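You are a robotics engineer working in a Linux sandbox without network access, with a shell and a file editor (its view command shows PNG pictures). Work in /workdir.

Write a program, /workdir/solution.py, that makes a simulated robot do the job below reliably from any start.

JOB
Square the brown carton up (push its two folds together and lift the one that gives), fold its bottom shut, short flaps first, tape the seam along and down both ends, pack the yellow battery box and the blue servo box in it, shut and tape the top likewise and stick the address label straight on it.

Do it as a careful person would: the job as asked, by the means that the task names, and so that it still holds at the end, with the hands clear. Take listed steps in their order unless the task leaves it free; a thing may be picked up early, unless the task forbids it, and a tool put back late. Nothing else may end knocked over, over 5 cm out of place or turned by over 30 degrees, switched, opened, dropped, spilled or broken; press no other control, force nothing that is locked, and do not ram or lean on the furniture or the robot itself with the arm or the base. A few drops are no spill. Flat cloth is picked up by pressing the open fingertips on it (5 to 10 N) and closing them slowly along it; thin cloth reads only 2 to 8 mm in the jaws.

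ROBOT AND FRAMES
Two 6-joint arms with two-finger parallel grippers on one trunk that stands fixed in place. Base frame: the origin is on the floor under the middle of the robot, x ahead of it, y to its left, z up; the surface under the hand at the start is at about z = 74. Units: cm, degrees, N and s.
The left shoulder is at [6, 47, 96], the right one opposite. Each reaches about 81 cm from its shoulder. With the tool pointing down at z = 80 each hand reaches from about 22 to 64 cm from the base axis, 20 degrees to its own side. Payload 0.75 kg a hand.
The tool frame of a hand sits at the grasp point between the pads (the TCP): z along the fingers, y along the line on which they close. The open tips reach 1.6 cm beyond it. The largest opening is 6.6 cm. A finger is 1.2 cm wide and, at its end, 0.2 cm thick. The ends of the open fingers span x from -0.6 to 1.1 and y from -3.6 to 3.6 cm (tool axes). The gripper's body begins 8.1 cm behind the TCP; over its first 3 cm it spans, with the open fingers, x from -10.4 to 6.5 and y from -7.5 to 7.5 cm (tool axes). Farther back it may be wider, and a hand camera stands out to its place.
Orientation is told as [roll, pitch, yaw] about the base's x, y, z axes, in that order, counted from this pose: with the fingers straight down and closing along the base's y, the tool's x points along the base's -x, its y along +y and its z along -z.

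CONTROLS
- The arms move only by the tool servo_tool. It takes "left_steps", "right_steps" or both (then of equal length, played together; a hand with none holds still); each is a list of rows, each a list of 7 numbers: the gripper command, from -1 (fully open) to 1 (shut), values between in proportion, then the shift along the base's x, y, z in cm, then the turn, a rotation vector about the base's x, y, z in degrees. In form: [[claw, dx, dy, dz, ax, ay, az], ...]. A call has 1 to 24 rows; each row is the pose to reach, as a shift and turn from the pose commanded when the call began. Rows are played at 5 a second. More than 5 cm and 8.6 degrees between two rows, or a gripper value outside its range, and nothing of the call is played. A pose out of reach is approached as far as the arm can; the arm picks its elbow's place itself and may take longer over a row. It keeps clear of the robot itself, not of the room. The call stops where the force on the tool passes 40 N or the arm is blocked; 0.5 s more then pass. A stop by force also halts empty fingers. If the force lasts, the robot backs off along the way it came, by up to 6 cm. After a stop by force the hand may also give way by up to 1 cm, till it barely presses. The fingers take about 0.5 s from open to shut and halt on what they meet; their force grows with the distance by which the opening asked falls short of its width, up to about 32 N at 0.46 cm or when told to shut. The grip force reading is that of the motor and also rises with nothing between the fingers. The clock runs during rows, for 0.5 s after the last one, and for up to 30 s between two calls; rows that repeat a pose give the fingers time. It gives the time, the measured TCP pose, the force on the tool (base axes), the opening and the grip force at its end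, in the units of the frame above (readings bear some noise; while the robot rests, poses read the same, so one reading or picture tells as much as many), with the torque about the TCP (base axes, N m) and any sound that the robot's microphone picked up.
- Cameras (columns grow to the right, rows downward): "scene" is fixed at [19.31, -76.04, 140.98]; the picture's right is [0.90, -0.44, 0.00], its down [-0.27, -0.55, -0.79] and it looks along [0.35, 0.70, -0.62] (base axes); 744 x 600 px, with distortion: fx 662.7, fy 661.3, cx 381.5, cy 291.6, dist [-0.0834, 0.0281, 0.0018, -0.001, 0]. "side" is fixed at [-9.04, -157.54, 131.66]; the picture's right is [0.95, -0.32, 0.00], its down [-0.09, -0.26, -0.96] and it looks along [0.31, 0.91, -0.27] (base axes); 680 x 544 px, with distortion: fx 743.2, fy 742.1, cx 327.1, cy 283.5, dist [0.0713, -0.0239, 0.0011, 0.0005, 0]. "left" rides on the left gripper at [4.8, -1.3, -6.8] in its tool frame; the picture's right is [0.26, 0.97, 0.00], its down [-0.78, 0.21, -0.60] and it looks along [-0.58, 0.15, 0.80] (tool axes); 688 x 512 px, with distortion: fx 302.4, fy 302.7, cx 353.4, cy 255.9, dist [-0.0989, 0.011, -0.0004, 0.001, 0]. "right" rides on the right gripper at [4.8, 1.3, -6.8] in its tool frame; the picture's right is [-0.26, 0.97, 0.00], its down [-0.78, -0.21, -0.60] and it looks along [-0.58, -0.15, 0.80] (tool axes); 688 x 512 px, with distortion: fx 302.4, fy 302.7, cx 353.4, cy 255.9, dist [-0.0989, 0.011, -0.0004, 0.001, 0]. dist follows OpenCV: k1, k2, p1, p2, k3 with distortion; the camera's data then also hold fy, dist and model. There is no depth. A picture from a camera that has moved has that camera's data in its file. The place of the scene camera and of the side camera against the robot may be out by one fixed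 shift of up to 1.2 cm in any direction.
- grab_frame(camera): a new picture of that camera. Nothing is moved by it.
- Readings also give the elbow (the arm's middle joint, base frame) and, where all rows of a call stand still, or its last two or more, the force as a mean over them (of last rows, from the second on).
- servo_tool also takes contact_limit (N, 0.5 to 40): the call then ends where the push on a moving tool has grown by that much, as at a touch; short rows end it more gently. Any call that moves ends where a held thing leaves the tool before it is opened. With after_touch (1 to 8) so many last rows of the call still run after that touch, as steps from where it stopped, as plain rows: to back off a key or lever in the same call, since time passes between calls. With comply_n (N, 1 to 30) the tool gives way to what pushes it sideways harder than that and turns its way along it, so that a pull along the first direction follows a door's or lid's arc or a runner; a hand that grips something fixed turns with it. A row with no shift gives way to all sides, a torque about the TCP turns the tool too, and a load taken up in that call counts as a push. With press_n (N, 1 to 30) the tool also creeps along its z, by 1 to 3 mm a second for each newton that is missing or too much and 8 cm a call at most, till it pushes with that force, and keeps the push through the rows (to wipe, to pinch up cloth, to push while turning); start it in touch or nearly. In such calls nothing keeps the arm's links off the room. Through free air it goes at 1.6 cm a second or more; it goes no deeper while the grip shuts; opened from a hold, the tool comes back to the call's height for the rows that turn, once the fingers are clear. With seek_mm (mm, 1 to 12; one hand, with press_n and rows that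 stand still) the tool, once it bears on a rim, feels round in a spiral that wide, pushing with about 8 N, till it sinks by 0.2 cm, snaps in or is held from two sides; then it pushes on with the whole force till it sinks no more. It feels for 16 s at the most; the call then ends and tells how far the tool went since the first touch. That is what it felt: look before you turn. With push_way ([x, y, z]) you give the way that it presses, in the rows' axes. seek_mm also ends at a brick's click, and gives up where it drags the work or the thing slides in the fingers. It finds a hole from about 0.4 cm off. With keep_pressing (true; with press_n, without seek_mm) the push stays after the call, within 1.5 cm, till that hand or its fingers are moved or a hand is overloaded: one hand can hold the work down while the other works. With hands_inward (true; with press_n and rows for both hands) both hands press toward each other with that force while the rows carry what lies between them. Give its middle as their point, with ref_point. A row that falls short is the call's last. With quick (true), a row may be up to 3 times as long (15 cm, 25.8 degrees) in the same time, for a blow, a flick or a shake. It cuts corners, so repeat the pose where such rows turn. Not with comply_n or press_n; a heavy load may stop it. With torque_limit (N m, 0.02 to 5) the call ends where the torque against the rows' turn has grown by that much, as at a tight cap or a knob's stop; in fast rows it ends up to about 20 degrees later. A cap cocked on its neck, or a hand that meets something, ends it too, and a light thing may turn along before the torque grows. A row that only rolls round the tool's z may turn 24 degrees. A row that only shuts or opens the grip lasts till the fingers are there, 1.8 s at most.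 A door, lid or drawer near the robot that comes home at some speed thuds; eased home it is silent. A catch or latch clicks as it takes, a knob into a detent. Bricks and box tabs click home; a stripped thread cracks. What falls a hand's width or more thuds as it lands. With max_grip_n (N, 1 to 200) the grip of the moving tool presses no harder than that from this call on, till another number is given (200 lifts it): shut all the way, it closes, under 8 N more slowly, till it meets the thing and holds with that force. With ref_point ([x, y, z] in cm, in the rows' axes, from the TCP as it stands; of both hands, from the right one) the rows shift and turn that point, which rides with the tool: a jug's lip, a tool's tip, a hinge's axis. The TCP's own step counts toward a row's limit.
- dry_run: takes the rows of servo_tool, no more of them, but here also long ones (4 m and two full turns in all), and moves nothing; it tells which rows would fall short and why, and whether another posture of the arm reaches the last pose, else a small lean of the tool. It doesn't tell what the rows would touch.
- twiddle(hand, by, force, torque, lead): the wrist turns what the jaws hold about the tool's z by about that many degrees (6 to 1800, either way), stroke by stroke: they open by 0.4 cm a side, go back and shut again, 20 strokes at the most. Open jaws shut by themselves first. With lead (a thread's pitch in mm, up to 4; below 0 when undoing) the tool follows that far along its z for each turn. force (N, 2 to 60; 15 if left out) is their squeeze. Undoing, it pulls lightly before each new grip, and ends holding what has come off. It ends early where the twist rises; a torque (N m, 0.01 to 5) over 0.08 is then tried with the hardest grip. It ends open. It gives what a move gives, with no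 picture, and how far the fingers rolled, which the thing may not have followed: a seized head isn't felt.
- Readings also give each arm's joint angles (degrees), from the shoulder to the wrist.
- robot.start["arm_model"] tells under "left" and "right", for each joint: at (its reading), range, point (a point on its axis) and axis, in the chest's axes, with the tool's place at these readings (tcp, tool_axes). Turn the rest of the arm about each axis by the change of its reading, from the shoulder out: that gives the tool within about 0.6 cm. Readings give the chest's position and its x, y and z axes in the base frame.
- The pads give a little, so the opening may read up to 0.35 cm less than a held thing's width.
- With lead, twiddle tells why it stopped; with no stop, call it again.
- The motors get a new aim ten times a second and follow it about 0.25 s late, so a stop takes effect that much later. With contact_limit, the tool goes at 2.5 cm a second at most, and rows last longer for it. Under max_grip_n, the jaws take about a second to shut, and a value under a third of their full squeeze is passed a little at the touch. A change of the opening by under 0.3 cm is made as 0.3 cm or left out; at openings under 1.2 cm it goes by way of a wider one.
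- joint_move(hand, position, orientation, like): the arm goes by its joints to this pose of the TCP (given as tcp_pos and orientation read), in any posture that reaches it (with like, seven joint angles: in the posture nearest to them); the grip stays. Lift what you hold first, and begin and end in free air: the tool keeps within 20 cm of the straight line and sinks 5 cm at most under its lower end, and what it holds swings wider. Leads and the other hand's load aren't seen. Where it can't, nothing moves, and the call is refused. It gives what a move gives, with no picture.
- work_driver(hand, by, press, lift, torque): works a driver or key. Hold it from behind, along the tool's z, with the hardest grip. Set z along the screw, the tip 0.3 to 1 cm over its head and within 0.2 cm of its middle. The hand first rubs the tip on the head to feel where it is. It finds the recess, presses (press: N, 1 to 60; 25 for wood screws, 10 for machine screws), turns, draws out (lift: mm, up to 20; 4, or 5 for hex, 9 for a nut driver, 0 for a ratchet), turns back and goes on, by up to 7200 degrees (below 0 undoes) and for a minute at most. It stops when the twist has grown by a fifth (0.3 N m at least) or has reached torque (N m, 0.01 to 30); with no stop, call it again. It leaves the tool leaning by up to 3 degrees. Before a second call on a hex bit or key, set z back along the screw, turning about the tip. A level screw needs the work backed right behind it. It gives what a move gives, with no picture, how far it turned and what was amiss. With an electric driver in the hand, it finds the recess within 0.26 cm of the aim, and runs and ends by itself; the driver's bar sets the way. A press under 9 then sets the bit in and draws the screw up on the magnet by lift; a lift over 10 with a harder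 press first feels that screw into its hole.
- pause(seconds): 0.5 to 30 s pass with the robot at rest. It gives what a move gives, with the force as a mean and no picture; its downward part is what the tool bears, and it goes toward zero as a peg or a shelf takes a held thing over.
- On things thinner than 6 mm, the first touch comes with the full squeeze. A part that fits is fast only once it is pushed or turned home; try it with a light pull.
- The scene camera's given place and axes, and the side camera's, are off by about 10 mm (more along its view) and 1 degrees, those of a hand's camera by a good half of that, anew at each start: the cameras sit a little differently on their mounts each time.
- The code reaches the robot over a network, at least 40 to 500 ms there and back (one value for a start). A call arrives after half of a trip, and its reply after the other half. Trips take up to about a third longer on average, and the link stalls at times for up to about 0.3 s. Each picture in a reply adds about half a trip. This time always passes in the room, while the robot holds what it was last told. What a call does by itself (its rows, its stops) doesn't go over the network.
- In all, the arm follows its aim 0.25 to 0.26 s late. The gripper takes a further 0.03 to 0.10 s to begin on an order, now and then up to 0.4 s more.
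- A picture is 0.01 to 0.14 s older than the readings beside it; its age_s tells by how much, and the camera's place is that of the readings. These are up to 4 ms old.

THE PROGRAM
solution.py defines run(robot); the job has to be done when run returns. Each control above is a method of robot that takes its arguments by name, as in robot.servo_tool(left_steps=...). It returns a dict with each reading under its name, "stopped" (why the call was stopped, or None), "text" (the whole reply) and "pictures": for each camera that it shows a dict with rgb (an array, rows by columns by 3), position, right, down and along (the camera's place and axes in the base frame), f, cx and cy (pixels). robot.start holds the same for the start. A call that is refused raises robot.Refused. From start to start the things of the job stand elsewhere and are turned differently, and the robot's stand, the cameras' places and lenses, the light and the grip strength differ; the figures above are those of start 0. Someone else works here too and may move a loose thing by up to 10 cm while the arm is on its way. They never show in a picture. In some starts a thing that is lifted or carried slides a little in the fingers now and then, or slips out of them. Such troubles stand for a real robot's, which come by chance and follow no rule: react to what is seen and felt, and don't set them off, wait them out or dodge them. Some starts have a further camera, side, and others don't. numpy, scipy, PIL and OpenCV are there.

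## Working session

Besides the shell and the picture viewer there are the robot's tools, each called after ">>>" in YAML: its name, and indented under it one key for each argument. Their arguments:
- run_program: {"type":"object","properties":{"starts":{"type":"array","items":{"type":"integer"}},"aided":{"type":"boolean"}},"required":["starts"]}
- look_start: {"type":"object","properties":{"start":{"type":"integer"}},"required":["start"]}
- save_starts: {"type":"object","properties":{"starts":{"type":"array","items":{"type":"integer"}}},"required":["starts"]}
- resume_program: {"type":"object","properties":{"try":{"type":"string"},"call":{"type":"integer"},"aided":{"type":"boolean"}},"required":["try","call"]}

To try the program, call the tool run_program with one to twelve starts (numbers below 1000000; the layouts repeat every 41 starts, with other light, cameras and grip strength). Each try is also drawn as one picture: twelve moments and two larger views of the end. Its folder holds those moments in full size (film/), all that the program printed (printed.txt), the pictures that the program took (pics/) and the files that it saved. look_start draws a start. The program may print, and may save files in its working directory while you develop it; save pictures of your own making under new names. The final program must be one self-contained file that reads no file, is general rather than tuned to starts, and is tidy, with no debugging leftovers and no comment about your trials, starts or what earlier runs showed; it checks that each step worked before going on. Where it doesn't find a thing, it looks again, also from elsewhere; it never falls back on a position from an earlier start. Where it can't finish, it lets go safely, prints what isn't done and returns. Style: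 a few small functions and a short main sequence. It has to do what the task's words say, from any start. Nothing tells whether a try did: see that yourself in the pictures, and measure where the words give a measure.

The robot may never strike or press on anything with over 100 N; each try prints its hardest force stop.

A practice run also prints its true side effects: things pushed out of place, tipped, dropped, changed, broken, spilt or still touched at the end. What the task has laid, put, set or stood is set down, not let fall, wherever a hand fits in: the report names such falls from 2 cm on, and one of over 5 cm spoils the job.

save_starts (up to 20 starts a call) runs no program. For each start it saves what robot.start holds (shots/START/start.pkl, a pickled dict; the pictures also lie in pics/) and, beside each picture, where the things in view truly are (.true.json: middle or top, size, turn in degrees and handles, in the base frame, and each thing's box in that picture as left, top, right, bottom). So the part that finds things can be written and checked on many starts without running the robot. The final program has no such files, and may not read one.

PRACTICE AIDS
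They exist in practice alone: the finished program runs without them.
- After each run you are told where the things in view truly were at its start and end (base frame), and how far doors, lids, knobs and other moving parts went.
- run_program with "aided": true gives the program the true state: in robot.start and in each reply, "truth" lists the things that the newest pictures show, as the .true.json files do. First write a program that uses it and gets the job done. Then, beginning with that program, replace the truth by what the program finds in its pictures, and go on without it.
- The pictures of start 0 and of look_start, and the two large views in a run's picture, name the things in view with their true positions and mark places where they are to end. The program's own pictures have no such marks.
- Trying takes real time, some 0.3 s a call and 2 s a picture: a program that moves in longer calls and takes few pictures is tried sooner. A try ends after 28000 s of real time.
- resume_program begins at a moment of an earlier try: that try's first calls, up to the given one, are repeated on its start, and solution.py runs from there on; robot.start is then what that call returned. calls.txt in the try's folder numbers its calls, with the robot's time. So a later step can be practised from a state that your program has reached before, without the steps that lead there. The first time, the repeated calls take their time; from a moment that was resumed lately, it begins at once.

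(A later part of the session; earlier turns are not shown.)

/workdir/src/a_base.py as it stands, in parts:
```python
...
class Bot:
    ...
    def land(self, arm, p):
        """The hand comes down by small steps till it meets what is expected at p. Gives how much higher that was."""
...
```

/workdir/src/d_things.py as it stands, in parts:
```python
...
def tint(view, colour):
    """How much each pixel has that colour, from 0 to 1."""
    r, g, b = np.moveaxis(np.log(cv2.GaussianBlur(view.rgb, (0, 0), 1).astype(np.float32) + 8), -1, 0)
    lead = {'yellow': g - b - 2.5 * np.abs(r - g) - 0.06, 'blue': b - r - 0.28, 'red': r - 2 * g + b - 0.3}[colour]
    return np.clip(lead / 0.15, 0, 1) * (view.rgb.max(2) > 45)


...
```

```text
truly, at the start (base frame, cm): brown carton middle [34.5, -12.7, 74.2], turned -53.0 degrees; yellow battery box middle [41.4, 5.7, 75.7], turned -66.0 degrees; brown carton inside top [31.4, -15.0, 81.3], turned -53.0 degrees; blue servo box middle [29.6, 5.8, 75.4], turned 49.0 degrees; address label middle [51.3, 7.2, 81.5], turned -81.0 degrees; brown carton back wall middle [43.0, -23.8, 75.1], turned to 178.0 degrees (shut 90.0, open 0.0); brown carton back bottom flap middle [36.5, -28.7, 75.1], turned to 0.0 degrees (shut 90.0, open 0.0); brown carton right wall middle [44.8, -26.2, 74.4], turned to 2.0 degrees (shut 90.0, open 0.0); brown carton front bottom flap middle [28.0, -17.6, 74.2], turned to 0.0 degrees (shut 90.0, open 0.0); brown carton left wall middle [32.7, -10.3, 74.8], turned to 2.0 degrees (shut 90.0, open 0.0); brown carton right bottom flap middle [38.6, -30.9, 74.4], turned to -0.0 degrees (shut 90.0, open 0.0); brown carton back top flap middle [49.4, -18.9, 75.1], turned to 0.0 degrees (shut 90.0, open 0.0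); brown carton left bottom flap middle [26.5, -14.9, 74.8], turned to 0.0 degrees (shut 90.0, open 0.0); brown carton front top flap middle [41.0, -7.8, 74.2], turned to 0.0 degrees (shut 90.0, open 0.0); brown carton right top flap middle [51.0, -21.6, 74.4], turned to -0.0 degrees (shut 90.0, open 0.0); brown carton left top flap middle [38.9, -5.6, 74.8], turned to 0.0 degrees (shut 90.0, open 0.0)
truly, at the end (base frame, cm): brown carton middle [38.4, -9.0, 74.2], turned -57.0 degrees; yellow battery box middle [49.7, -42.7, 75.7], turned -160.0 degrees; brown carton inside top [35.1, -11.2, 81.3], turned -57.0 degrees; blue servo box middle [36.2, -43.6, 75.4], turned 84.0 degrees; address label middle [51.3, 7.2, 81.5], turned -81.0 degrees; brown carton back bottom flap middle [39.2, -25.1, 76.2], turned to -18.4 degrees (shut 90.0, open 0.0); brown carton right bottom flap middle [41.0, -27.5, 74.4], turned to -0.0 degrees (shut 90.0, open 0.0); brown carton left wall middle [36.8, -6.5, 74.8], turned to 2.0 degrees (shut 90.0, open 0.0); brown carton left bottom flap middle [30.3, -10.7, 74.8], turned to 0.0 degrees (shut 90.0, open 0.0); brown carton left top flap middle [43.3, -2.3, 74.8], turned to 0.0 degrees (shut 90.0, open 0.0); brown carton front bottom flap middle [31.6, -13.4, 74.2], turned to 0.0 degrees (shut 90.0, open 0.0); brown carton front top flap middle [45.3, -4.7, 74.2], turned to 0.0 degrees (shut 90.0, open 0.0); brown carton back wall middle [45.9, -20.8, 75.1], turned to 178.0 degrees (shut 90.0, open 0.0); brown carton right wall middle [47.6, -23.4, 74.4], turned to 2.0 degrees (shut 90.0, open 0.0); brown carton back top flap middle [52.8, -16.5, 75.1], turned to 0.0 degrees (shut 90.0, open 0.0); brown carton right top flap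 middle [54.1, -19.2, 74.4], turned to -0.0 degrees (shut 90.0, open 0.0)
truly, parts that move: brown carton back wall turns from 90 (shut) to 0 (open) degrees: 178 at the start, 178 to 178 on the way, 178 at the end; brown carton back bottom flap turns from 90 (shut) to 0 (open) degrees: 0 at the start, -44.5 to 0.5 on the way, -18.4 at the end; brown carton right wall turns from 90 (shut) to 0 (open) degrees: 2 at the start, 2 to 2 on the way, 2 at the end; brown carton front bottom flap turns from 90 (shut) to 0 (open) degrees: 0 at the start, 0 to 0 on the way, 0 at the end; brown carton left wall turns from 90 (shut) to 0 (open) degrees: 2 at the start, 2 to 2 on the way, 2 at the end; brown carton right bottom flap turns from 90 (shut) to 0 (open) degrees: -0 at the start, -0.1 to -0 on the way, -0 at the end; brown carton back top flap turns from 90 (shut) to 0 (open) degrees: 0 at the start, 0 to 0 on the way, 0 at the end; brown carton left bottom flap turns from 90 (shut) to 0 (open) degrees: 0 at the start, 0 to 0 on the way, 0 at the end

start 23: the program did not end by itself; ended at 174 s after 64 calls; force stops 0; side effects: none; picture: runs/114_start23/film.png
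truly, at the start (base frame, cm): brown carton middle [47.0, -20.6, 74.2], turned -91.0 degrees; yellow battery box middle [45.7, -2.1, 75.7], turned -120.0 degrees; brown carton inside top [43.1, -20.5, 81.3], turned -91.0 degrees; blue servo box middle [34.8, -3.0, 75.4], turned 21.0 degrees; address label middle [54.8, 1.8, 81.5], turned -90.0 degrees; brown carton back bottom flap middle [38.6, -34.4, 75.1], turned to 0.0 degrees (shut 90.0, open 0.0); brown carton right bottom flap middle [38.9, -37.4, 74.4], turned to -0.0 degrees (shut 90.0, open 0.0); brown carton front bottom flap middle [38.9, -20.4, 74.2], turned to 0.0 degrees (shut 90.0, open 0.0); brown carton back wall middle [46.7, -34.6, 75.1], turned to 178.0 degrees (shut 90.0, open 0.0); brown carton left bottom flap middle [39.4, -17.4, 74.8], turned to 0.0 degrees (shut 90.0, open 0.0); brown carton right wall middle [46.6, -37.6, 74.4], turned to 2.0 degrees (shut 90.0, open 0.0); brown carton left wall middle [47.1, -17.6, 74.8], turned to 2.0 degrees (shut 90.0, open 0.0); brown carton back top flap middle [54.8, -34.8, 75.1], turned to 0.0 degrees (shut 90.0, open 0.0); brown carton right top flap middle [54.4, -37.8, 74.4], turned to -0.0 degrees (shut 90.0, open 0.0); brown carton front top flap middle [55.2, -20.8, 74.2], turned to 0.0 degrees (shut 90.0, open 0.0); brown carton left top flap middle [54.9, -17.8, 74.8], turned to 0.0 degrees (shut 90.0, open 0.0)
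truly, at the end (base frame, cm): brown carton middle [47.0, -20.6, 74.2], turned -91.0 degrees; yellow battery box middle [45.7, -2.1, 75.7], turned -120.0 degrees; brown carton inside top [43.1, -20.5, 81.3], turned -91.0 degrees; blue servo box middle [34.8, -3.0, 75.4], turned 21.0 degrees; address label middle [54.8, 1.8, 81.5], turned -90.0 degrees; red tape gun middle [46.5, -52.6, 76.9], turned -1.0 degrees; brown carton right bottom flap middle [38.9, -37.4, 74.4], turned to -0.0 degrees (shut 90.0, open 0.0); brown carton back bottom flap middle [38.6, -34.4, 75.1], turned to 0.0 degrees (shut 90.0, open 0.0); brown carton back wall middle [46.7, -34.6, 75.1], turned to 178.0 degrees (shut 90.0, open 0.0); brown carton right top flap middle [54.4, -37.8, 74.4], turned to -0.0 degrees (shut 90.0, open 0.0); brown carton back top flap middle [54.8, -34.8, 75.1], turned to 0.0 degrees (shut 90.0, open 0.0)
truly, parts that move: brown carton back bottom flap turns from 90 (shut) to 0 (open) degrees: 0 at the start, 0 to 0 on the way, 0 at the end; brown carton right bottom flap turns from 90 (shut) to 0 (open) degrees: -0 at the start, -0 to -0 on the way, -0 at the end; brown carton front bottom flap turns from 90 (shut) to 0 (open) degrees: 0 at the start, 0 to 0 on the way, 0 at the end; brown carton back wall turns from 90 (shut) to 0 (open) degrees: 178 at the start, 178 to 178 on the way, 178 at the end; brown carton left bottom flap turns from 90 (shut) to 0 (open) degrees: 0 at the start, 0 to 0 on the way, 0 at the end; brown carton right wall turns from 90 (shut) to 0 (open) degrees: 2 at the start, 2 to 2 on the way, 2 at the end; brown carton left wall turns from 90 (shut) to 0 (open) degrees: 2 at the start, 2 to 2 on the way, 2 at the end; brown carton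 back top flap turns from 90 (shut) to 0 (open) degrees: 0 at the start, 0 to 0 on the way, 0 at the end

start 34: the program ran to its end; ended at 2170 s after 1017 calls; force stops 0; side effects: none; picture: runs/114_start34/film.png
truly, at the start (base frame, cm): brown carton middle [28.5, -4.5, 74.2], turned -86.0 degrees; yellow battery box middle [38.8, 14.7, 75.7], turned -118.0 degrees; brown carton inside top [24.6, -4.8, 81.3], turned -86.0 degrees; blue servo box middle [49.3, -5.0, 75.4], turned 72.0 degrees; address label middle [51.8, 19.0, 81.5], turned -97.0 degrees; brown carton left top flap middle [36.0, -0.9, 74.8], turned to 0.0 degrees (shut 90.0, open 0.0); brown carton left wall middle [28.3, -1.5, 74.8], turned to 2.0 degrees (shut 90.0, open 0.0); label feeder middle [54.3, 18.7, 77.7], turned -97.0 degrees; brown carton front top flap middle [36.7, -3.9, 74.2], turned to 0.0 degrees (shut 90.0, open 0.0); brown carton left bottom flap middle [20.6, -2.1, 74.8], turned to 0.0 degrees (shut 90.0, open 0.0); brown carton back wall middle [29.6, -18.5, 75.1], turned to 178.0 degrees (shut 90.0, open 0.0); brown carton front bottom flap middle [20.4, -5.1, 74.2], turned to 0.0 degrees (shut 90.0, open 0.0); brown carton back bottom flap middle [21.5, -19.1, 75.1], turned to 0.0 degrees (shut 90.0, open 0.0); brown carton back top flap middle [37.7, -17.9, 75.1], turned to 0.0 degrees (shut 90.0, open 0.0); brown carton right wall middle [29.8, -21.5, 74.4], turned to 2.0 degrees (shut 90.0, open 0.0); brown carton right bottom flap middle [22.1, -22.1, 74.4], turned to -0.0 degrees (shut 90.0, open 0.0)
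truly, at the end (base frame, cm): brown carton middle [35.3, -19.2, 78.7], turned 160.0 degrees; address label middle [37.2, -12.1, 83.5], turned -110.0 degrees; red tape gun middle [42.7, -36.9, 76.9], turned 0.0 degrees; label feeder middle [54.3, 18.7, 77.7], turned -97.0 degrees
truly, parts that move: brown carton left top flap turns from 90 (shut) to 0 (open) degrees: 0 at the start, -0.1 to 166.3 on the way, 92.3 at the end; brown carton left wall turns from 90 (shut) to 0 (open) degrees: 2 at the start, 2 to 135 on the way, 87.3 at the end; brown carton front top flap turns from 90 (shut) to 0 (open) degrees: 0 at the start, -1.7 to 90.5 on the way, 90.3 at the end; brown carton left bottom flap turns from 90 (shut) to 0 (open) degrees: 0 at the start, 0 to 171.3 on the way, 96.8 at the end; brown carton back wall turns from 90 (shut) to 0 (open) degrees: 178 at the start, 45 to 178 on the way, 92.7 at the end; brown carton front bottom flap turns from 90 (shut) to 0 (open) degrees: 0 at the start, -0.8 to 90.8 on the way, 90 at the end; brown carton back bottom flap turns from 90 (shut) to 0 (open) degrees: 0 at the start, -48.4 to 90.7 on the way, 90 at the end; brown carton back top flap turns from 90 (shut) to 0 (open) degrees: 0 at the start, -0.5 to 90.6 on the way, 90.5 at the end

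start 1: the program ran to its end; ended at 700 s after 373 calls; force stops 0; side effects: none; picture: runs/114_start1/film.png
truly, at the start (base frame, cm): brown carton middle [44.4, 2.7, 74.2], turned -99.0 degrees; yellow battery box middle [45.4, 21.2, 75.7], turned 25.0 degrees; brown carton inside top [40.5, 3.3, 81.3], turned -99.0 degrees; blue servo box middle [33.7, 26.7, 75.4], turned 150.0 degrees; address label middle [59.0, 22.5, 81.5], turned -81.0 degrees; brown carton back bottom flap middle [34.1, -9.8, 75.1], turned to 0.0 degrees (shut 90.0, open 0.0); brown carton front bottom flap middle [36.4, 4.0, 74.2], turned to 0.0 degrees (shut 90.0, open 0.0); brown carton back wall middle [42.1, -11.1, 75.1], turned to 178.0 degrees (shut 90.0, open 0.0); brown carton left bottom flap middle [37.3, 6.9, 74.8], turned to 0.0 degrees (shut 90.0, open 0.0); brown carton left wall middle [44.9, 5.6, 74.8], turned to 2.0 degrees (shut 90.0, open 0.0); brown carton back top flap middle [50.2, -12.5, 75.1], turned to 0.0 degrees (shut 90.0, open 0.0); brown carton front top flap middle [52.5, 1.3, 74.2], turned to 0.0 degrees (shut 90.0, open 0.0); brown carton left top flap middle [52.6, 4.4, 74.8], turned to 0.0 degrees (shut 90.0, open 0.0); red tape gun middle [51.0, -29.2, 76.9], turned -1.0 degrees; label feeder middle [61.6, 22.9, 77.7], turned -81.0 degrees
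truly, at the end (base frame, cm): brown carton middle [38.3, -7.2, 74.2], turned -55.0 degrees; yellow battery box middle [47.7, -43.2, 75.7], turned -160.0 degrees; brown carton inside top [35.1, -9.4, 81.3], turned -55.0 degrees; blue servo box middle [34.5, -43.0, 75.4], turned 84.0 degrees; address label middle [59.0, 22.5, 81.5], turned -81.0 degrees; brown carton back bottom flap middle [39.8, -23.1, 76.4], turned to -22.5 degrees (shut 90.0, open 0.0); brown carton back wall middle [46.3, -18.7, 75.1], turned to 178.0 degrees (shut 90.0, open 0.0); brown carton back top flap middle [53.0, -14.1, 75.1], turned to 0.0 degrees (shut 90.0, open 0.0); brown carton front bottom flap middle [31.7, -11.8, 74.2], turned to 0.0 degrees (shut 90.0, open 0.0); red tape gun middle [44.0, -57.7, 76.9], turned 1.0 degrees; brown carton left bottom flap middle [30.3, -9.1, 74.8], turned to 0.3 degrees (shut 90.0, open 0.0); brown carton left wall middle [36.6, -4.7, 74.8], turned to 2.0 degrees (shut 90.0, open 0.0); brown carton front top flap middle [45.0, -2.5, 74.2], turned to 0.1 degrees (shut 90.0, open 0.0); brown carton left top flap middle [43.0, -0.3, 74.8], turned to 0.0 degrees (shut 90.0, open 0.0)
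truly, parts that move: brown carton back bottom flap turns from 90 (shut) to 0 (open) degrees: 0 at the start, -48.6 to 0.5 on the way, -22.5 at the end; brown carton front bottom flap turns from 90 (shut) to 0 (open) degrees: 0 at the start, 0 to 0 on the way, 0 at the end; brown carton back wall turns from 90 (shut) to 0 (open) degrees: 178 at the start, 178 to 178 on the way, 178 at the end; brown carton left bottom flap turns from 90 (shut) to 0 (open) degrees: 0 at the start, 0 to 0.4 on the way, 0.3 at the end; brown carton left wall turns from 90 (shut) to 0 (open) degrees: 2 at the start, 2 to 2 on the way, 2 at the end; brown carton back top flap turns from 90 (shut) to 0 (open) degrees: 0 at the start, 0 to 0 on the way, 0 at the end; brown carton front top flap turns from 90 (shut) to 0 (open) degrees: 0 at the start, 0 to 0.1 on the way, 0.1 at the end; brown carton left top flap turns from 90 (shut) to 0 (open) degrees: 0 at the start, 0 to 0 on the way, 0 at the end

start 21: the program ran to its end; ended at 1207 s after 557 calls; force stops 0; side effects: none; picture: runs/114_start21/film.png
truly, at the start (base frame, cm): brown carton middle [41.4, -5.5, 74.2], turned -52.0 degrees; yellow battery box middle [45.2, 17.9, 75.7], turned -90.0 degrees; brown carton inside top [38.3, -8.0, 81.3], turned -52.0 degrees; blue servo box middle [32.9, 15.3, 75.4], turned 44.0 degrees; address label middle [55.2, 18.6, 81.5], turned -86.0 degrees; brown carton left bottom flap middle [33.4, -8.0, 74.8], turned to 0.0 degrees (shut 90.0, open 0.0); brown carton front bottom flap middle [35.0, -10.6, 74.2], turned to 0.0 degrees (shut 90.0, open 0.0); brown carton left wall middle [39.5, -3.2, 74.8], turned to 2.0 degrees (shut 90.0, open 0.0); label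 feeder middle [57.8, 18.8, 77.7], turned -86.0 degrees; brown carton left top flap middle [45.6, 1.7, 74.8], turned to 0.0 degrees (shut 90.0, open 0.0); brown carton back bottom flap middle [43.7, -21.5, 75.1], turned to 0.0 degrees (shut 90.0, open 0.0); brown carton front top flap middle [47.8, -0.5, 74.2], turned to 0.0 degrees (shut 90.0, open 0.0); brown carton back wall middle [50.1, -16.5, 75.1], turned to 178.0 degrees (shut 90.0, open 0.0); brown carton right bottom flap middle [45.9, -23.7, 74.4], turned to -0.0 degrees (shut 90.0, open 0.0); brown carton right wall middle [52.0, -18.9, 74.4], turned to 2.0 degrees (shut 90.0, open 0.0); brown carton back top flap middle [56.4, -11.4, 75.1], turned to 0.0 degrees (shut 90.0, open 0.0)
truly, at the end (base frame, cm): brown carton middle [34.9, -15.4, 85.6], turned -16.0 degrees; yellow battery box middle [48.3, -42.8, 75.7], turned -159.0 degrees; brown carton inside top [36.9, -8.5, 89.6], turned -16.0 degrees; blue servo box middle [35.3, -43.2, 75.4], turned 86.0 degrees; address label middle [55.2, 18.6, 81.5], turned -86.0 degrees; brown carton front bottom flap middle [35.7, -12.7, 92.3], turned to 53.5 degrees (shut 90.0, open 0.0); brown carton left bottom flap middle [30.8, -6.9, 89.2], turned to 100.2 degrees (shut 90.0, open 0.0); brown carton back bottom flap middle [38.7, -4.5, 92.3], turned to 53.4 degrees (shut 90.0, open 0.0); brown carton left wall middle [27.4, -5.8, 85.6], turned to 87.2 degrees (shut 90.0, open 0.0); brown carton right bottom flap middle [43.7, -10.3, 89.2], turned to 99.3 degrees (shut 90.0, open 0.0); brown carton back wall middle [39.5, -1.8, 85.6], turned to 92.8 degrees (shut 90.0, open 0.0); brown carton right wall middle [47.0, -11.4, 85.6], turned to 87.2 degrees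 (shut 90.0, open 0.0); brown carton front top flap middle [34.9, -15.4, 77.5], turned to 0.2 degrees (shut 90.0, open 0.0); brown carton left top flap middle [27.4, -5.8, 77.9], turned to 0.1 degrees (shut 90.0, open 0.0); brown carton back top flap middle [39.5, -1.9, 77.5], turned to 2.0 degrees (shut 90.0, open 0.0); brown carton right top flap middle [47.0, -11.4, 77.9], turned to 0.0 degrees (shut 90.0, open 0.0)
truly, parts that move: brown carton left bottom flap turns from 90 (shut) to 0 (open) degrees: 0 at the start, 0 to 172 on the way, 100.2 at the end; brown carton front bottom flap turns from 90 (shut) to 0 (open) degrees: 0 at the start, -1.7 to 90.9 on the way, 53.5 at the end; brown carton left wall turns from 90 (shut) to 0 (open) degrees: 2 at the start, 2 to 135 on the way, 87.2 at the end; brown carton left top flap turns from 90 (shut) to 0 (open) degrees: 0 at the start, 0 to 0.1 on the way, 0.1 at the end; brown carton back bottom flap turns from 90 (shut) to 0 (open) degrees: 0 at the start, -47.8 to 90.7 on the way, 53.4 at the end; brown carton front top flap turns from 90 (shut) to 0 (open) degrees: 0 at the start, -1.3 to 3.6 on the way, 0.2 at the end; brown carton back wall turns from 90 (shut) to 0 (open) degrees: 178 at the start, 45 to 178 on the way, 92.8 at the end; brown carton right bottom flap turns from 90 (shut) to 0 (open) degrees: -0 at the start, -0.9 to 172 on the way, 99.3 at the end

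start 30: the program ran to its end; ended at 1657 s after 854 calls; force stops 0; side effects: none; picture: runs/114_start30/film.png
truly, at the start (base frame, cm): brown carton middle [37.3, 3.1, 74.2], turned -75.0 degrees; yellow battery box middle [45.0, 23.3, 75.7], turned 93.0 degrees; brown carton inside top [33.4, 2.1, 81.3], turned -75.0 degrees; blue servo box middle [37.5, 20.2, 75.4], turned -72.0 degrees; address label middle [57.4, 19.8, 81.5], turned -84.0 degrees; brown carton back bottom flap middle [32.9, -12.5, 75.1], turned to 0.0 degrees (shut 90.0, open 0.0); brown carton back wall middle [40.8, -10.4, 75.1], turned to 178.0 degrees (shut 90.0, open 0.0); brown carton right bottom flap middle [34.1, -15.3, 74.4], turned to -0.0 degrees (shut 90.0, open 0.0); brown carton right wall middle [41.6, -13.3, 74.4], turned to 2.0 degrees (shut 90.0, open 0.0); brown carton front bottom flap middle [29.4, 1.1, 74.2], turned to 0.0 degrees (shut 90.0, open 0.0); brown carton left bottom flap middle [29.0, 4.1, 74.8], turned to 0.0 degrees (shut 90.0, open 0.0); brown carton left wall middle [36.5, 6.0, 74.8], turned to 2.0 degrees (shut 90.0, open 0.0); brown carton back top flap middle [48.7, -8.4, 75.1], turned to 0.0 degrees (shut 90.0, open 0.0); brown carton right top flap middle [49.1, -11.4, 74.4], turned to -0.0 degrees (shut 90.0, open 0.0); brown carton front top flap middle [45.1, 5.2, 74.2], turned to 0.0 degrees (shut 90.0, open 0.0); brown carton left top flap middle [44.0, 8.0, 74.8], turned to 0.0 degrees (shut 90.0, open 0.0)
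truly, at the end (base frame, cm): brown carton middle [34.3, -18.0, 85.6], turned -21.0 degrees; yellow battery box middle [48.1, -43.1, 75.7], turned 19.0 degrees; brown carton inside top [36.9, -11.3, 89.6], turned -21.0 degrees; blue servo box middle [34.9, -43.2, 75.4], turned -96.0 degrees; address label middle [57.4, 19.8, 81.5], turned -84.0 degrees; brown carton left bottom flap middle [31.0, -9.2, 89.4], turned to 96.2 degrees (shut 90.0, open 0.0); brown carton left wall middle [27.7, -7.8, 85.6], turned to 87.2 degrees (shut 90.0, open 0.0); brown carton front bottom flap middle [35.6, -14.7, 90.2], turned to 90.4 degrees (shut 90.0, open 0.0); brown carton back bottom flap middle [38.8, -8.2, 90.2], turned to 90.5 degrees (shut 90.0, open 0.0); brown carton left top flap middle [27.7, -7.8, 77.9], turned to 0.0 degrees (shut 90.0, open 0.0); brown carton back wall middle [40.1, -4.9, 85.6], turned to 92.8 degrees (shut 90.0, open 0.0); brown carton right bottom flap middle [43.5, -13.7, 89.4], turned to 97.2 degrees (shut 90.0, open 0.0); brown carton front top flap middle [34.3, -17.9, 77.5], turned to 1.5 degrees (shut 90.0, open 0.0); brown carton back top flap middle [40.1, -4.9, 77.5], turned to 0.1 degrees (shut 90.0, open 0.0); brown carton right wall middle [46.7, -15.1, 85.6], turned to 87.2 degrees (shut 90.0, open 0.0); brown carton right top flap middle [46.7, -15.2, 77.9], turned to 0.0 degrees (shut 90.0, open 0.0)
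truly, parts that move: brown carton back bottom flap turns from 90 (shut) to 0 (open) degrees: 0 at the start, -49.8 to 90.5 on the way, 90.5 at the end; brown carton back wall turns from 90 (shut) to 0 (open) degrees: 178 at the start, 45 to 178 on the way, 92.8 at the end; brown carton right bottom flap turns from 90 (shut) to 0 (open) degrees: -0 at the start, -0.4 to 171.2 on the way, 97.2 at the end; brown carton right wall turns from 90 (shut) to 0 (open) degrees: 2 at the start, 2 to 135 on the way, 87.2 at the end; brown carton front bottom flap turns from 90 (shut) to 0 (open) degrees: 0 at the start, 0 to 90.7 on the way, 90.4 at the end; brown carton left bottom flap turns from 90 (shut) to 0 (open) degrees: 0 at the start, 0 to 170.5 on the way, 96.2 at the end; brown carton left wall turns from 90 (shut) to 0 (open) degrees: 2 at the start, 2 to 135 on the way, 87.2 at the end; brown carton back top flap turns from 90 (shut) to 0 (open) degrees: 0 at the start, -1.8 to 3.5 on the way, 0.1 at the end

start 8: the program ran to its end; ended at 1247 s after 511 calls; force stops 0; side effects: none; picture: runs/114_start8/film.png
truly, at the start (base frame, cm): brown carton middle [50.7, -6.1, 74.2], turned -93.0 degrees; yellow battery box middle [32.0, 3.1, 75.7], turned -143.0 degrees; brown carton inside top [46.7, -5.8, 81.3], turned -93.0 degrees; blue servo box middle [34.0, 15.7, 75.4], turned -101.0 degrees; address label middle [55.9, 13.9, 81.5], turned -93.0 degrees; brown carton back bottom flap middle [41.7, -19.5, 75.1], turned to 0.0 degrees (shut 90.0, open 0.0); brown carton front bottom flap middle [42.5, -5.6, 74.2], turned to 0.0 degrees (shut 90.0, open 0.0); brown carton left bottom flap middle [43.1, -2.6, 74.8], turned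 to 0.0 degrees (shut 90.0, open 0.0); brown carton right bottom flap middle [41.9, -22.6, 74.4], turned to -0.0 degrees (shut 90.0, open 0.0); brown carton back wall middle [49.8, -20.0, 75.1], turned to 178.0 degrees (shut 90.0, open 0.0); brown carton left wall middle [50.8, -3.0, 74.8], turned to 2.0 degrees (shut 90.0, open 0.0); brown carton right wall middle [49.6, -23.0, 74.4], turned to 2.0 degrees (shut 90.0, open 0.0); brown carton back top flap middle [57.9, -20.5, 75.1], turned to 0.0 degrees (shut 90.0, open 0.0); brown carton left top flap middle [58.6, -3.5, 74.8], turned to 0.0 degrees (shut 90.0, open 0.0); brown carton right top flap middle [57.4, -23.5, 74.4], turned to -0.0 degrees (shut 90.0, open 0.0); brown carton front top flap middle [58.8, -6.5, 74.2], turned to 0.0 degrees (shut 90.0, open 0.0)
truly, at the end (base frame, cm): brown carton middle [34.4, -15.1, 85.6], turned -15.0 degrees; yellow battery box middle [47.4, -43.1, 75.7], turned -161.0 degrees; blue servo box middle [34.7, -43.4, 75.4], turned -95.0 degrees; address label middle [55.9, 13.9, 81.5], turned -93.0 degrees; brown carton front bottom flap middle [35.2, -12.4, 92.3], turned to 53.9 degrees (shut 90.0, open 0.0); brown carton left bottom flap middle [30.0, -6.5, 89.2], turned to 99.9 degrees (shut 90.0, open 0.0); brown carton back bottom flap middle [37.7, -4.1, 92.3], turned to 53.4 degrees (shut 90.0, open 0.0); brown carton left wall middle [26.7, -5.5, 85.6], turned to 89.0 degrees (shut 90.0, open 0.0); brown carton right bottom flap middle [42.9, -10.0, 89.1], turned to 102.4 degrees (shut 90.0, open 0.0); brown carton back wall middle [38.5, -1.4, 85.6], turned to 91.0 degrees (shut 90.0, open 0.0); brown carton right wall middle [46.3, -11.0, 85.6], turned to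 89.0 degrees (shut 90.0, open 0.0); brown carton front top flap middle [34.4, -15.2, 77.5], turned to -0.8 degrees (shut 90.0, open 0.0); brown carton left top flap middle [26.7, -5.5, 77.9], turned to -0.0 degrees (shut 90.0, open 0.0); brown carton back top flap middle [38.5, -1.5, 77.5], turned to 1.9 degrees (shut 90.0, open 0.0); brown carton right top flap middle [46.3, -11.0, 77.9], turned to 0.0 degrees (shut 90.0, open 0.0)
truly, parts that move: brown carton back bottom flap turns from 90 (shut) to 0 (open) degrees: 0 at the start, -47.7 to 90.7 on the way, 53.4 at the end; brown carton front bottom flap turns from 90 (shut) to 0 (open) degrees: 0 at the start, -0.1 to 91.4 on the way, 53.9 at the end; brown carton left bottom flap turns from 90 (shut) to 0 (open) degrees: 0 at the start, 0 to 172 on the way, 99.9 at the end; brown carton right bottom flap turns from 90 (shut) to 0 (open) degrees: -0 at the start, -1.5 to 171.6 on the way, 102.4 at the end; brown carton back wall turns from 90 (shut) to 0 (open) degrees: 178 at the start, 45 to 178 on the way, 91 at the end; brown carton left wall turns from 90 (shut) to 0 (open) degrees: 2 at the start, 2 to 135 on the way, 89 at the end; brown carton right wall turns from 90 (shut) to 0 (open) degrees: 2 at the start, 2 to 135 on the way, 89 at the end; brown carton back top flap turns from 90 (shut) to 0 (open) degrees: 0 at the start, -1.6 to 4.6 on the way, 1.9 at the end

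start 14: the program ran to its end; ended at 1047 s after 304 calls; force stops 0; side effects: none; picture: runs/114_start14/film.png
truly, at the start (base frame, cm): brown carton middle [44.8, -6.5, 74.2], turned -118.0 degrees; yellow battery box middle [47.6, 16.5, 75.7], turned 169.0 degrees; brown carton inside top [41.3, -4.7, 81.3], turned -118.0 degrees; blue servo box middle [33.0, 9.0, 75.4], turned 13.0 degrees; address label middle [60.3, 17.1, 81.5], turned -91.0 degrees; brown carton back bottom flap middle [31.0, -15.1, 75.1], turned to 0.0 degrees (shut 90.0, open 0.0); brown carton back wall middle [38.2, -18.9, 75.1], turned to 178.0 degrees (shut 90.0, open 0.0); brown carton right bottom flap middle [29.9, -17.9, 74.4], turned to -0.0 degrees (shut 90.0, open 0.0); brown carton right wall middle [36.8, -21.6, 74.4], turned to 2.0 degrees (shut 90.0, open 0.0); brown carton front bottom flap middle [37.6, -2.7, 74.2], turned to 0.0 degrees (shut 90.0, open 0.0); brown carton back top flap middle [45.4, -22.7, 75.1], turned to 0.0 degrees (shut 90.0, open 0.0); brown carton right top flap middle [43.6, -25.2, 74.4], turned to -0.0 degrees (shut 90.0, open 0.0); brown carton left bottom flap middle [39.4, -0.2, 74.8], turned to 0.0 degrees (shut 90.0, open 0.0); brown carton left wall middle [46.2, -3.9, 74.8], turned to 2.0 degrees (shut 90.0, open 0.0); brown carton front top flap middle [52.0, -10.4, 74.2], turned to 0.0 degrees (shut 90.0, open 0.0); brown carton left top flap middle [53.0, -7.5, 74.8], turned to 0.0 degrees (shut 90.0, open 0.0)
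truly, at the end (base frame, cm): brown carton middle [44.8, -6.5, 74.2], turned -118.0 degrees; yellow battery box middle [47.6, 16.5, 75.7], turned 169.0 degrees; brown carton inside top [41.3, -4.7, 81.3], turned -118.0 degrees; blue servo box middle [33.0, 9.0, 75.4], turned 13.0 degrees; address label middle [60.3, 17.1, 81.5], turned -91.0 degrees; brown carton left bottom flap middle [39.4, -0.2, 74.8], turned to 0.0 degrees (shut 90.0, open 0.0); brown carton front bottom flap middle [37.6, -2.7, 74.2], turned to 0.0 degrees (shut 90.0, open 0.0); brown carton left wall middle [46.2, -3.9, 74.8], turned to 2.0 degrees (shut 90.0, open 0.0); brown carton back bottom flap middle [31.0, -15.1, 75.1], turned to 0.0 degrees (shut 90.0, open 0.0); brown carton right bottom flap middle [29.9, -17.9, 74.4], turned to -0.0 degrees (shut 90.0, open 0.0); brown carton back wall middle [38.2, -18.9, 75.1], turned to 178.0 degrees (shut 90.0, open 0.0); brown carton left top flap middle [53.0, -7.5, 74.8], turned to 0.0 degrees (shut 90.0, open 0.0); brown carton front top flap middle [52.0, -10.4, 74.2], turned to 0.0 degrees (shut 90.0, open 0.0); brown carton right wall middle [36.8, -21.6, 74.4], turned to 2.0 degrees (shut 90.0, open 0.0); label feeder middle [62.9, 17.1, 77.7], turned -91.0 degrees; brown carton back top flap middle [45.4, -22.7, 75.1], turned to 0.0 degrees (shut 90.0, open 0.0)
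truly, parts that move: brown carton back bottom flap turns from 90 (shut) to 0 (open) degrees: 0 at the start, 0 to 0 on the way, 0 at the end; brown carton back wall turns from 90 (shut) to 0 (open) degrees: 178 at the start, 178 to 178 on the way, 178 at the end; brown carton right bottom flap turns from 90 (shut) to 0 (open) degrees: -0 at the start, -0 to -0 on the way, -0 at the end; brown carton right wall turns from 90 (shut) to 0 (open) degrees: 2 at the start, 2 to 2 on the way, 2 at the end; brown carton front bottom flap turns from 90 (shut) to 0 (open) degrees: 0 at the start, 0 to 0 on the way, 0 at the end; brown carton back top flap turns from 90 (shut) to 0 (open) degrees: 0 at the start, 0 to 0 on the way, 0 at the end; brown carton right top flap turns from 90 (shut) to 0 (open) degrees: -0 at the start, -0 to -0 on the way, -0 at the end; brown carton left bottom flap turns from 90 (shut) to 0 (open) degrees: 0 at the start, 0 to 0 on the way, 0 at the end

start 24: the program ran to its end; ended at 2457 s after 1035 calls; force stops 0; side effects: none; picture: runs/114_start24/film.png
truly, at the start (base frame, cm): brown carton middle [49.4, -4.1, 74.2], turned -136.0 degrees; yellow battery box middle [41.9, 17.4, 75.7], turned 54.0 degrees; brown carton inside top [46.7, -1.2, 81.3], turned -136.0 degrees; blue servo box middle [31.3, 19.2, 75.4], turned 118.0 degrees; address label middle [57.3, 15.2, 81.5], turned -91.0 degrees; brown carton back bottom flap middle [33.8, -8.0, 75.1], turned to 0.0 degrees (shut 90.0, open 0.0); brown carton right bottom flap middle [31.9, -10.4, 74.4], turned to -0.0 degrees (shut 90.0, open 0.0); brown carton back wall middle [39.4, -13.8, 75.1], turned to 178.0 degrees (shut 90.0, open 0.0);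 brown carton right wall middle [37.3, -15.9, 74.4], turned to 2.0 degrees (shut 90.0, open 0.0); brown carton left bottom flap middle [46.2, 3.6, 74.8], turned to 0.0 degrees (shut 90.0, open 0.0); brown carton front bottom flap middle [43.8, 1.8, 74.2], turned to 0.0 degrees (shut 90.0, open 0.0); brown carton back top flap middle [45.1, -19.7, 75.1], turned to 0.0 degrees (shut 90.0, open 0.0); brown carton right top flap middle [42.7, -21.5, 74.4], turned to -0.0 degrees (shut 90.0, open 0.0); label feeder middle [59.9, 15.2, 77.7], turned -91.0 degrees; brown carton left wall middle [51.6, -2.0, 74.8], turned to 2.0 degrees (shut 90.0, open 0.0); brown carton front top flap middle [55.1, -9.9, 74.2], turned to 0.0 degrees (shut 90.0, open 0.0)
truly, at the end (base frame, cm): brown carton middle [34.6, -19.4, 78.7], turned 159.0 degrees; address label middle [36.3, -12.4, 83.5], turned -112.0 degrees; red tape gun middle [48.8, -35.6, 76.9], turned -11.0 degrees
truly, parts that move: brown carton back bottom flap turns from 90 (shut) to 0 (open) degrees: 0 at the start, -48.2 to 90.6 on the way, 90 at the end; brown carton right bottom flap turns from 90 (shut) to 0 (open) degrees: -0 at the start, -1.3 to 171.1 on the way, 96.1 at the end; brown carton back wall turns from 90 (shut) to 0 (open) degrees: 178 at the start, 45 to 178 on the way, 92.8 at the end; brown carton right wall turns from 90 (shut) to 0 (open) degrees: 2 at the start, 2 to 135 on the way, 87.2 at the end; brown carton left bottom flap turns from 90 (shut) to 0 (open) degrees: 0 at the start, 0 to 171.3 on the way, 96.1 at the end; brown carton front bottom flap turns from 90 (shut) to 0 (open) degrees: 0 at the start, -0.9 to 90.9 on the way, 90 at the end; brown carton back top flap turns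 from 90 (shut) to 0 (open) degrees: 0 at the start, -1 to 90.5 on the way, 90.5 at the end; brown carton right top flap turns from 90 (shut) to 0 (open) degrees: -0 at the start, -0 to 167.6 on the way, 95.3 at the end
```

```bash
cd /workdir
python3 s.py 114; for s in 5 23; do tail -5 runs/114_start$s/printed.txt | cut -c1-300; tail -4 runs/114_start$s/log.txt | cut -c1-200; done; ls -la --time-style=full-iso runs/114_start{34,24,5}/log.txt
```

```text
### 114_start1 GAVE UP
  s3 a move was cut short (out of reach) <- prise_open reach check [349]
  s3 a move was cut short (out of reach) <- look travel check [364]
  s3 a move was cut short (out of reach) <- look travel check [369]
   drags 2 prises 1 pushes 0 creases 0 snaps 0   confirm 0.66  tape
### 114_start14 GAVE UP
  s2 the blue box is not where it was seen <- park_boxes park_box pick_box [146]
  s2 the blue box is not where it was seen <- park_boxes park_box pick_box [223]
  s2 the blue box is not where it was seen <- park_boxes park_box pick_box [297]
   drags 0 prises 0 pushes 0 creases 0 snaps 0     tape
### 114_start16 GAVE UP
  s3 a move was cut short (out of reach) <- prise_open rise check [248]
  s6 the tape does not take hold <- shut_and_tape run_tape [500]
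  s6 a pose is out of reach <- take_long_flap come_down travel [521]
  s6 a pose is out of reach <- take_long_flap come_down travel [533]
   drags 2 prises 1 pushes 1 creases 2 snaps 1 standing 0.77 seat 1.08 confirm 0.74  tape
### 114_start21 GAVE UP
  s3 a move was cut short (out of reach) <- prise_open rise check [262]
  s3 a move was cut short (out of reach) <- look travel check [276]
  s6 the tape does not take hold <- shut_and_tape run_tape [520]
  s6 a pose is out of reach <- take_long_flap come_down travel [541]
  s6 a pose is out of reach <- take_long_flap come_down travel [553]
   drags 1 prises 1 pushes 1 creases 2 snaps 1 standing 0.81 seat 0.99 confirm 0.62  tape
### 114_start22 GAVE UP
  s2 a move was cut short (stopped in row 1 (right hand): the force on the tool passed its limit at 62 N (the readi <- let_go grip check [115]
  s3 a move was cut short (out of reach) <- prise_open reach check [258]
  s3 a move was cut short (out of reach) <- prise_open reach check [333]
  s3 a move was cut short (out of reach) <- prise_open rise check [432]
   drags 3 prises 1 pushes 0 creases 0 snaps 0   confirm 0.63  tape
### 114_start23  [-0.39 -0.03  0.12  1.45 -0.29 -0.58  0
   drags 0 prises 0 pushes 0 creases 0 snaps 0     tape
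### 114_start24 END
   drags 1 prises 1 pushes 1 creases 4 snaps 2 standing 0.82 seat 1.11 confirm 0.66 hang 0.99 tape 19 20 22 22 stuck [-0.57 -0.06] -0.8 1.76
### 114_start25 GAVE UP
  s3 a move was cut short (out of reach) <- prise_open reach check [194]
  s3 a move was cut short (out of reach) <- look travel check [209]
  s3 a move was cut short (out of reach) <- prise_open reach check [279]
   drags 2 prises 0 pushes 0 creases 0 snaps 0   confirm 0.71  tape
### 114_start30 GAVE UP
  s6 the tape does not run along the seam and down both ends <- shut_and_tape [588]
  s6 the tape does not run along the seam and down both ends <- shut_and_tape [720]
  s6 the tape does not run along the seam and down both ends <- shut_and_tape [850]
   drags 1 prises 1 pushes 1 creases 2 snaps 3 standing 0.75 seat 0.96 confirm 0.67  tape 11 19 11 19 11 19
### 114_start34 END
  s2 a move was cut short (out of reach) <- pick_box travel check [90]
  s2 a move was cut short (out of reach) <- pick_box travel check [102]
   drags 1 prises 1 pushes 1 creases 4 snaps 2 standing 0.83 seat 0.93 confirm 0.66 hang 1.02 tape 20 19 22 22 stuck [-0.28  0.27] -0.4 1.76
### 114_start5  [-0.51  0.16 -0.21 -0.12 -0.58  1.36  0
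   drags 0 prises 0 pushes 0 creases 0 snaps 0     tape
### 114_start8 GAVE UP
  s6 the tape does not take hold <- shut_and_tape run_tape [474]
  s6 a pose is out of reach <- take_long_flap come_down travel [495]
  s6 a pose is out of reach <- take_long_flap come_down travel [507]
   drags 1 prises 1 pushes 1 creases 2 snaps 1 standing 0.74 seat 1.00 confirm 0.64  tape
== 0 finding the things (t=0)
CAL 5403 1518 [ 383  520  952 1032 1097  971 1185  667  673  862  685  782  375  622] 0.045 [-0.02  1.14] 
 [[-0.74 -0.09 -0.15  3.35 -2.02  2.87  0.01 -0.03  0.14 -0.14 -0.12 -0.04]
 [-0.51  0.16 -0.21 -0.12 -0.58  1.36  0.15 -0.25  1.2  -0.49  0.21  0.18]]
== 0 finding the things (t=0)
CAL 4870 1408 [ 503  435 1002  879 1136 1034 1067  356  510  647  912  526  363  370] 0.046 [0.] 
 [[ 0.71  0.18 -0.01 -2.6  -0.13 -0.9   0.27  0.19  0.31  0.06 -0.61  0.01]
 [-0.39 -0.03  0.12  1.45 -0.29 -0.58  0.93  0.26 -0.76 -0.22 -0.26 -0.06]]
-rw-r--r-- 1 agent agent 28620 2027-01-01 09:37:48.856960576 +0000 runs/114_start24/log.txt
-rw-r--r-- 1 agent agent 29785 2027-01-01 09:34:24.071125091 +0000 runs/114_start34/log.txt
-rw-r--r-- 1 agent agent   289 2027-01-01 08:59:57.940569470 +0000 runs/114_start5/log.txt
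```

```bash
cd /workdir && free -m | head -2; cat runs/114_start5/printed.txt | tail -3; tail -2 runs/114_start5/calls.txt | cut -c1-200; for s in 1 16 21 22 25 34; do echo "## $s"; grep -A3 -E '!\[.*reach' runs/114_start$s/log.txt | grep -v -E "^a move|^FAILED|^--" | cut -c1-260; done
```

```text
               total        used        free      shared  buff/cache   available
Mem:            3984         350        3131          13         731        3634
63 161.5 s servo_tool
64 164.9 s servo_tool
## 1
    ![349]  right hand out of reach, approached as far as the arm can: row 5 (row 5: joint 4 at its end (1 is at the shoulder); short by 0.7 cm and 1.0 degrees)
[349]  L(3.1 -1.8 1.1) lag(-1.1 -0.2 -1.8) F(-2 0 11) R(14.7 -13.3 2.5) lag(0.0 0.0 0.0) F(-2 3 6) bbf=-23 lw=2 C(39.0 -8.9 74.2) -54 t0
    ![364]  right hand out of reach, approached as far as the arm can: row 20 (row 20: joint 4 at its end (1 is at the shoulder); short by 0.6 cm and 4.0 degrees)
[364]  bbf=-22 lw=2 C(38.5 -7.1 74.2) -54 t0
    ![369]  right hand out of reach, approached as far as the arm can: row 2 (row 2: joint 4, 6 at its end (1 is at the shoulder); short by 0.4 cm and 5.0 degrees)
[369]  bbf=-22 lw=2 C(38.5 -7.1 74.2) -54 t0
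## 16
    ![248]  right hand out of reach, approached as far as the arm can: row 6 (row 6: joint 6 at its end (1 is at the shoulder); short by 1.2 cm and 1.0 degrees)
[248]  L(-9.4 -4.3 16.9) lag(0.0 0.0 0.0) F(-1 -0 -4) R(16.3 -14.5 15.3) lag(0.0 0.0 0.0) F(-1 0 -4) bbf=-20 lw=8 lsr=7 C(38.4 -18.2 74.2) -57 t0
    ![257]  right hand out of reach, approached as far as the arm can: row 1 (row 1: joint 6 at its end (1 is at the shoulder); short by 1.2 cm and 0.0 degrees)
    ![258]  right hand out of reach, approached as far as the arm can: row 1 (row 1: joint 6 at its end (1 is at the shoulder); short by 2.8 cm and 1.0 degrees)
   fits [ 38.42 -18.3  -56.58   9.37 -13.24] 0.83 [ 38.4  -18.31 -56.41   9.29 -13.44] 0.84
[269] seen R(8.3 -10.4 18.3) lag(-0.1 0.1 -0.2) F(3 6 -1) bbf=-20 lw=8 lsr=7 C(38.4 -18.2 74.2) -57 t0
[278] closed in L(-10.3 -0.5 1.1) lag(-0.0 -0.0 -0.1) F(-6 0 3) R(24.2 -0.4 1.7) lag(-0.0 -0.1 -0.2) F(4 8 -3) bbf=-20 lw=8 lsr=7 C(38.0 -17.8 74.2) -56 t0
## 21
    ![262]  right hand out of reach, approached as far as the arm can: row 6 (row 6: the arm can't take that pose from this posture; short by 1.2 cm and 0.0 degrees)
[262]  L(-10.1 -4.1 16.9) lag(0.0 0.0 0.0) F(-0 -1 -4) R(15.7 -14.6 15.3) lag(0.0 0.0 0.0) F(-3 1 -6) bbf=-17 lw=8 C(40.4 -8.3 74.2) -55 t0
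    ![272]  right hand out of reach, approached as far as the arm can: row 1 (row 1: joint 4 at its end (1 is at the shoulder); short by 2.0 cm and 3.0 degrees)
    ![276]  right hand out of reach, approached as far as the arm can: row 12 (row 12: joint 4 at its end (1 is at the shoulder); short by 0.3 cm and 2.0 degrees)
[276]  bbf=-17 lw=8 C(40.4 -8.3 74.2) -55 t0
## 22
    ![258]  right hand out of reach, approached as far as the arm can: row 1 (row 1: joint 4 at its end (1 is at the shoulder); short by 0.5 cm and 1.0 degrees)
[258]  L(3.2 -1.7 1.0) lag(-1.2 -0.3 -2.2) F(-4 1 13) R(16.0 -13.4 1.5) lag(0.0 0.0 0.0) F(0 4 4) bbf=-23 lw=2 C(39.6 -9.3 74.2) -59 t0
    ![333]  right hand out of reach, approached as far as the arm can: row 1 (row 1: joint 4 at its end (1 is at the shoulder); short by 0.5 cm and 1.0 degrees)
[333]  L(2.8 -1.6 1.0) lag(-0.8 -0.4 -1.9) F(-3 0 12) R(16.0 -12.9 1.5) lag(0.0 0.0 0.0) F(-1 3 3) bbf=-26 lw=2 C(39.4 -8.9 74.2) -59 t0
    ![432]  right hand out of reach, approached as far as the arm can: row 6 (row 6: the arm can't take that pose from this posture; short by 2.0 cm and 1.0 degrees)
[432]  L(-9.8 -4.5 16.6) lag(0.0 0.0 0.0) F(-1 -1 -5) R(16.2 -14.1 14.6) lag(0.0 0.0 0.0) F(-2 -1 -2) bbf=-24 lw=8 C(39.9 -9.0 74.2) -59 t0
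## 25
    ![194]  right hand out of reach, approached as far as the arm can: row 4 (row 4: joint 4 at its end (1 is at the shoulder); short by 0.6 cm and 1.0 degrees)
[194]  L(2.3 -1.7 1.1) lag(-1.3 -0.3 -2.5) F(-3 -0 13) R(14.7 -13.4 2.7) lag(0.0 0.0 0.0) F(-2 4 5) lw=2 C(38.4 -12.2 74.2) -58 t0
    ![204]  right hand out of reach, approached as far as the arm can: row 7 (row 7: joint 4 at its end (1 is at the shoulder); short by 2.4 cm and 0.0 degrees)
    ![209]  right hand out of reach, approached as far as the arm can: row 16 (row 16: joint 4 at its end (1 is at the shoulder); short by 0.4 cm and 4.0 degrees)
[209]  lw=2 C(38.0 -9.4 74.2) -59 t0
    ![279]  right hand out of reach, approached as far as the arm can: row 4 (row 4: joint 4 at its end (1 is at the shoulder); short by 0.8 cm and 0.0 degrees)
[279]  L(2.2 -1.4 1.1) lag(-1.2 -0.6 -2.4) F(-2 0 14) R(14.9 -13.4 2.6) lag(0.0 0.0 0.0) F(-4 3 4) bbf=-18 lw=2 C(38.7 -12.0 74.2) -56 t0
    ![289]  right hand out of reach, approached as far as the arm can: row 5 (row 5: joint 4 at its end (1 is at the shoulder); short by 1.2 cm and 1.0 degrees)
GAVE UP
## 34
    ![90]  right hand out of reach, approached as far as the arm can: row 4 (row 4: the arm is stretched; short by 0.3 cm and 4.0 degrees)
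[90]  R(3.0 20.0 13.7) lag(0.0 0.0 0.0) F(4 -4 0) lw=2 C(28.2 -4.6 74.2) -86 t0
    ![102]  right hand out of reach, approached as far as the arm can: row 6 (row 6: the arm is stretched; short by 0.2 cm and 4.0 degrees)
[102]  R(3.1 20.0 12.3) lag(0.0 0.0 0.0) F(-1 1 -2) lw=2 C(28.2 -4.6 74.2) -86 t0
```

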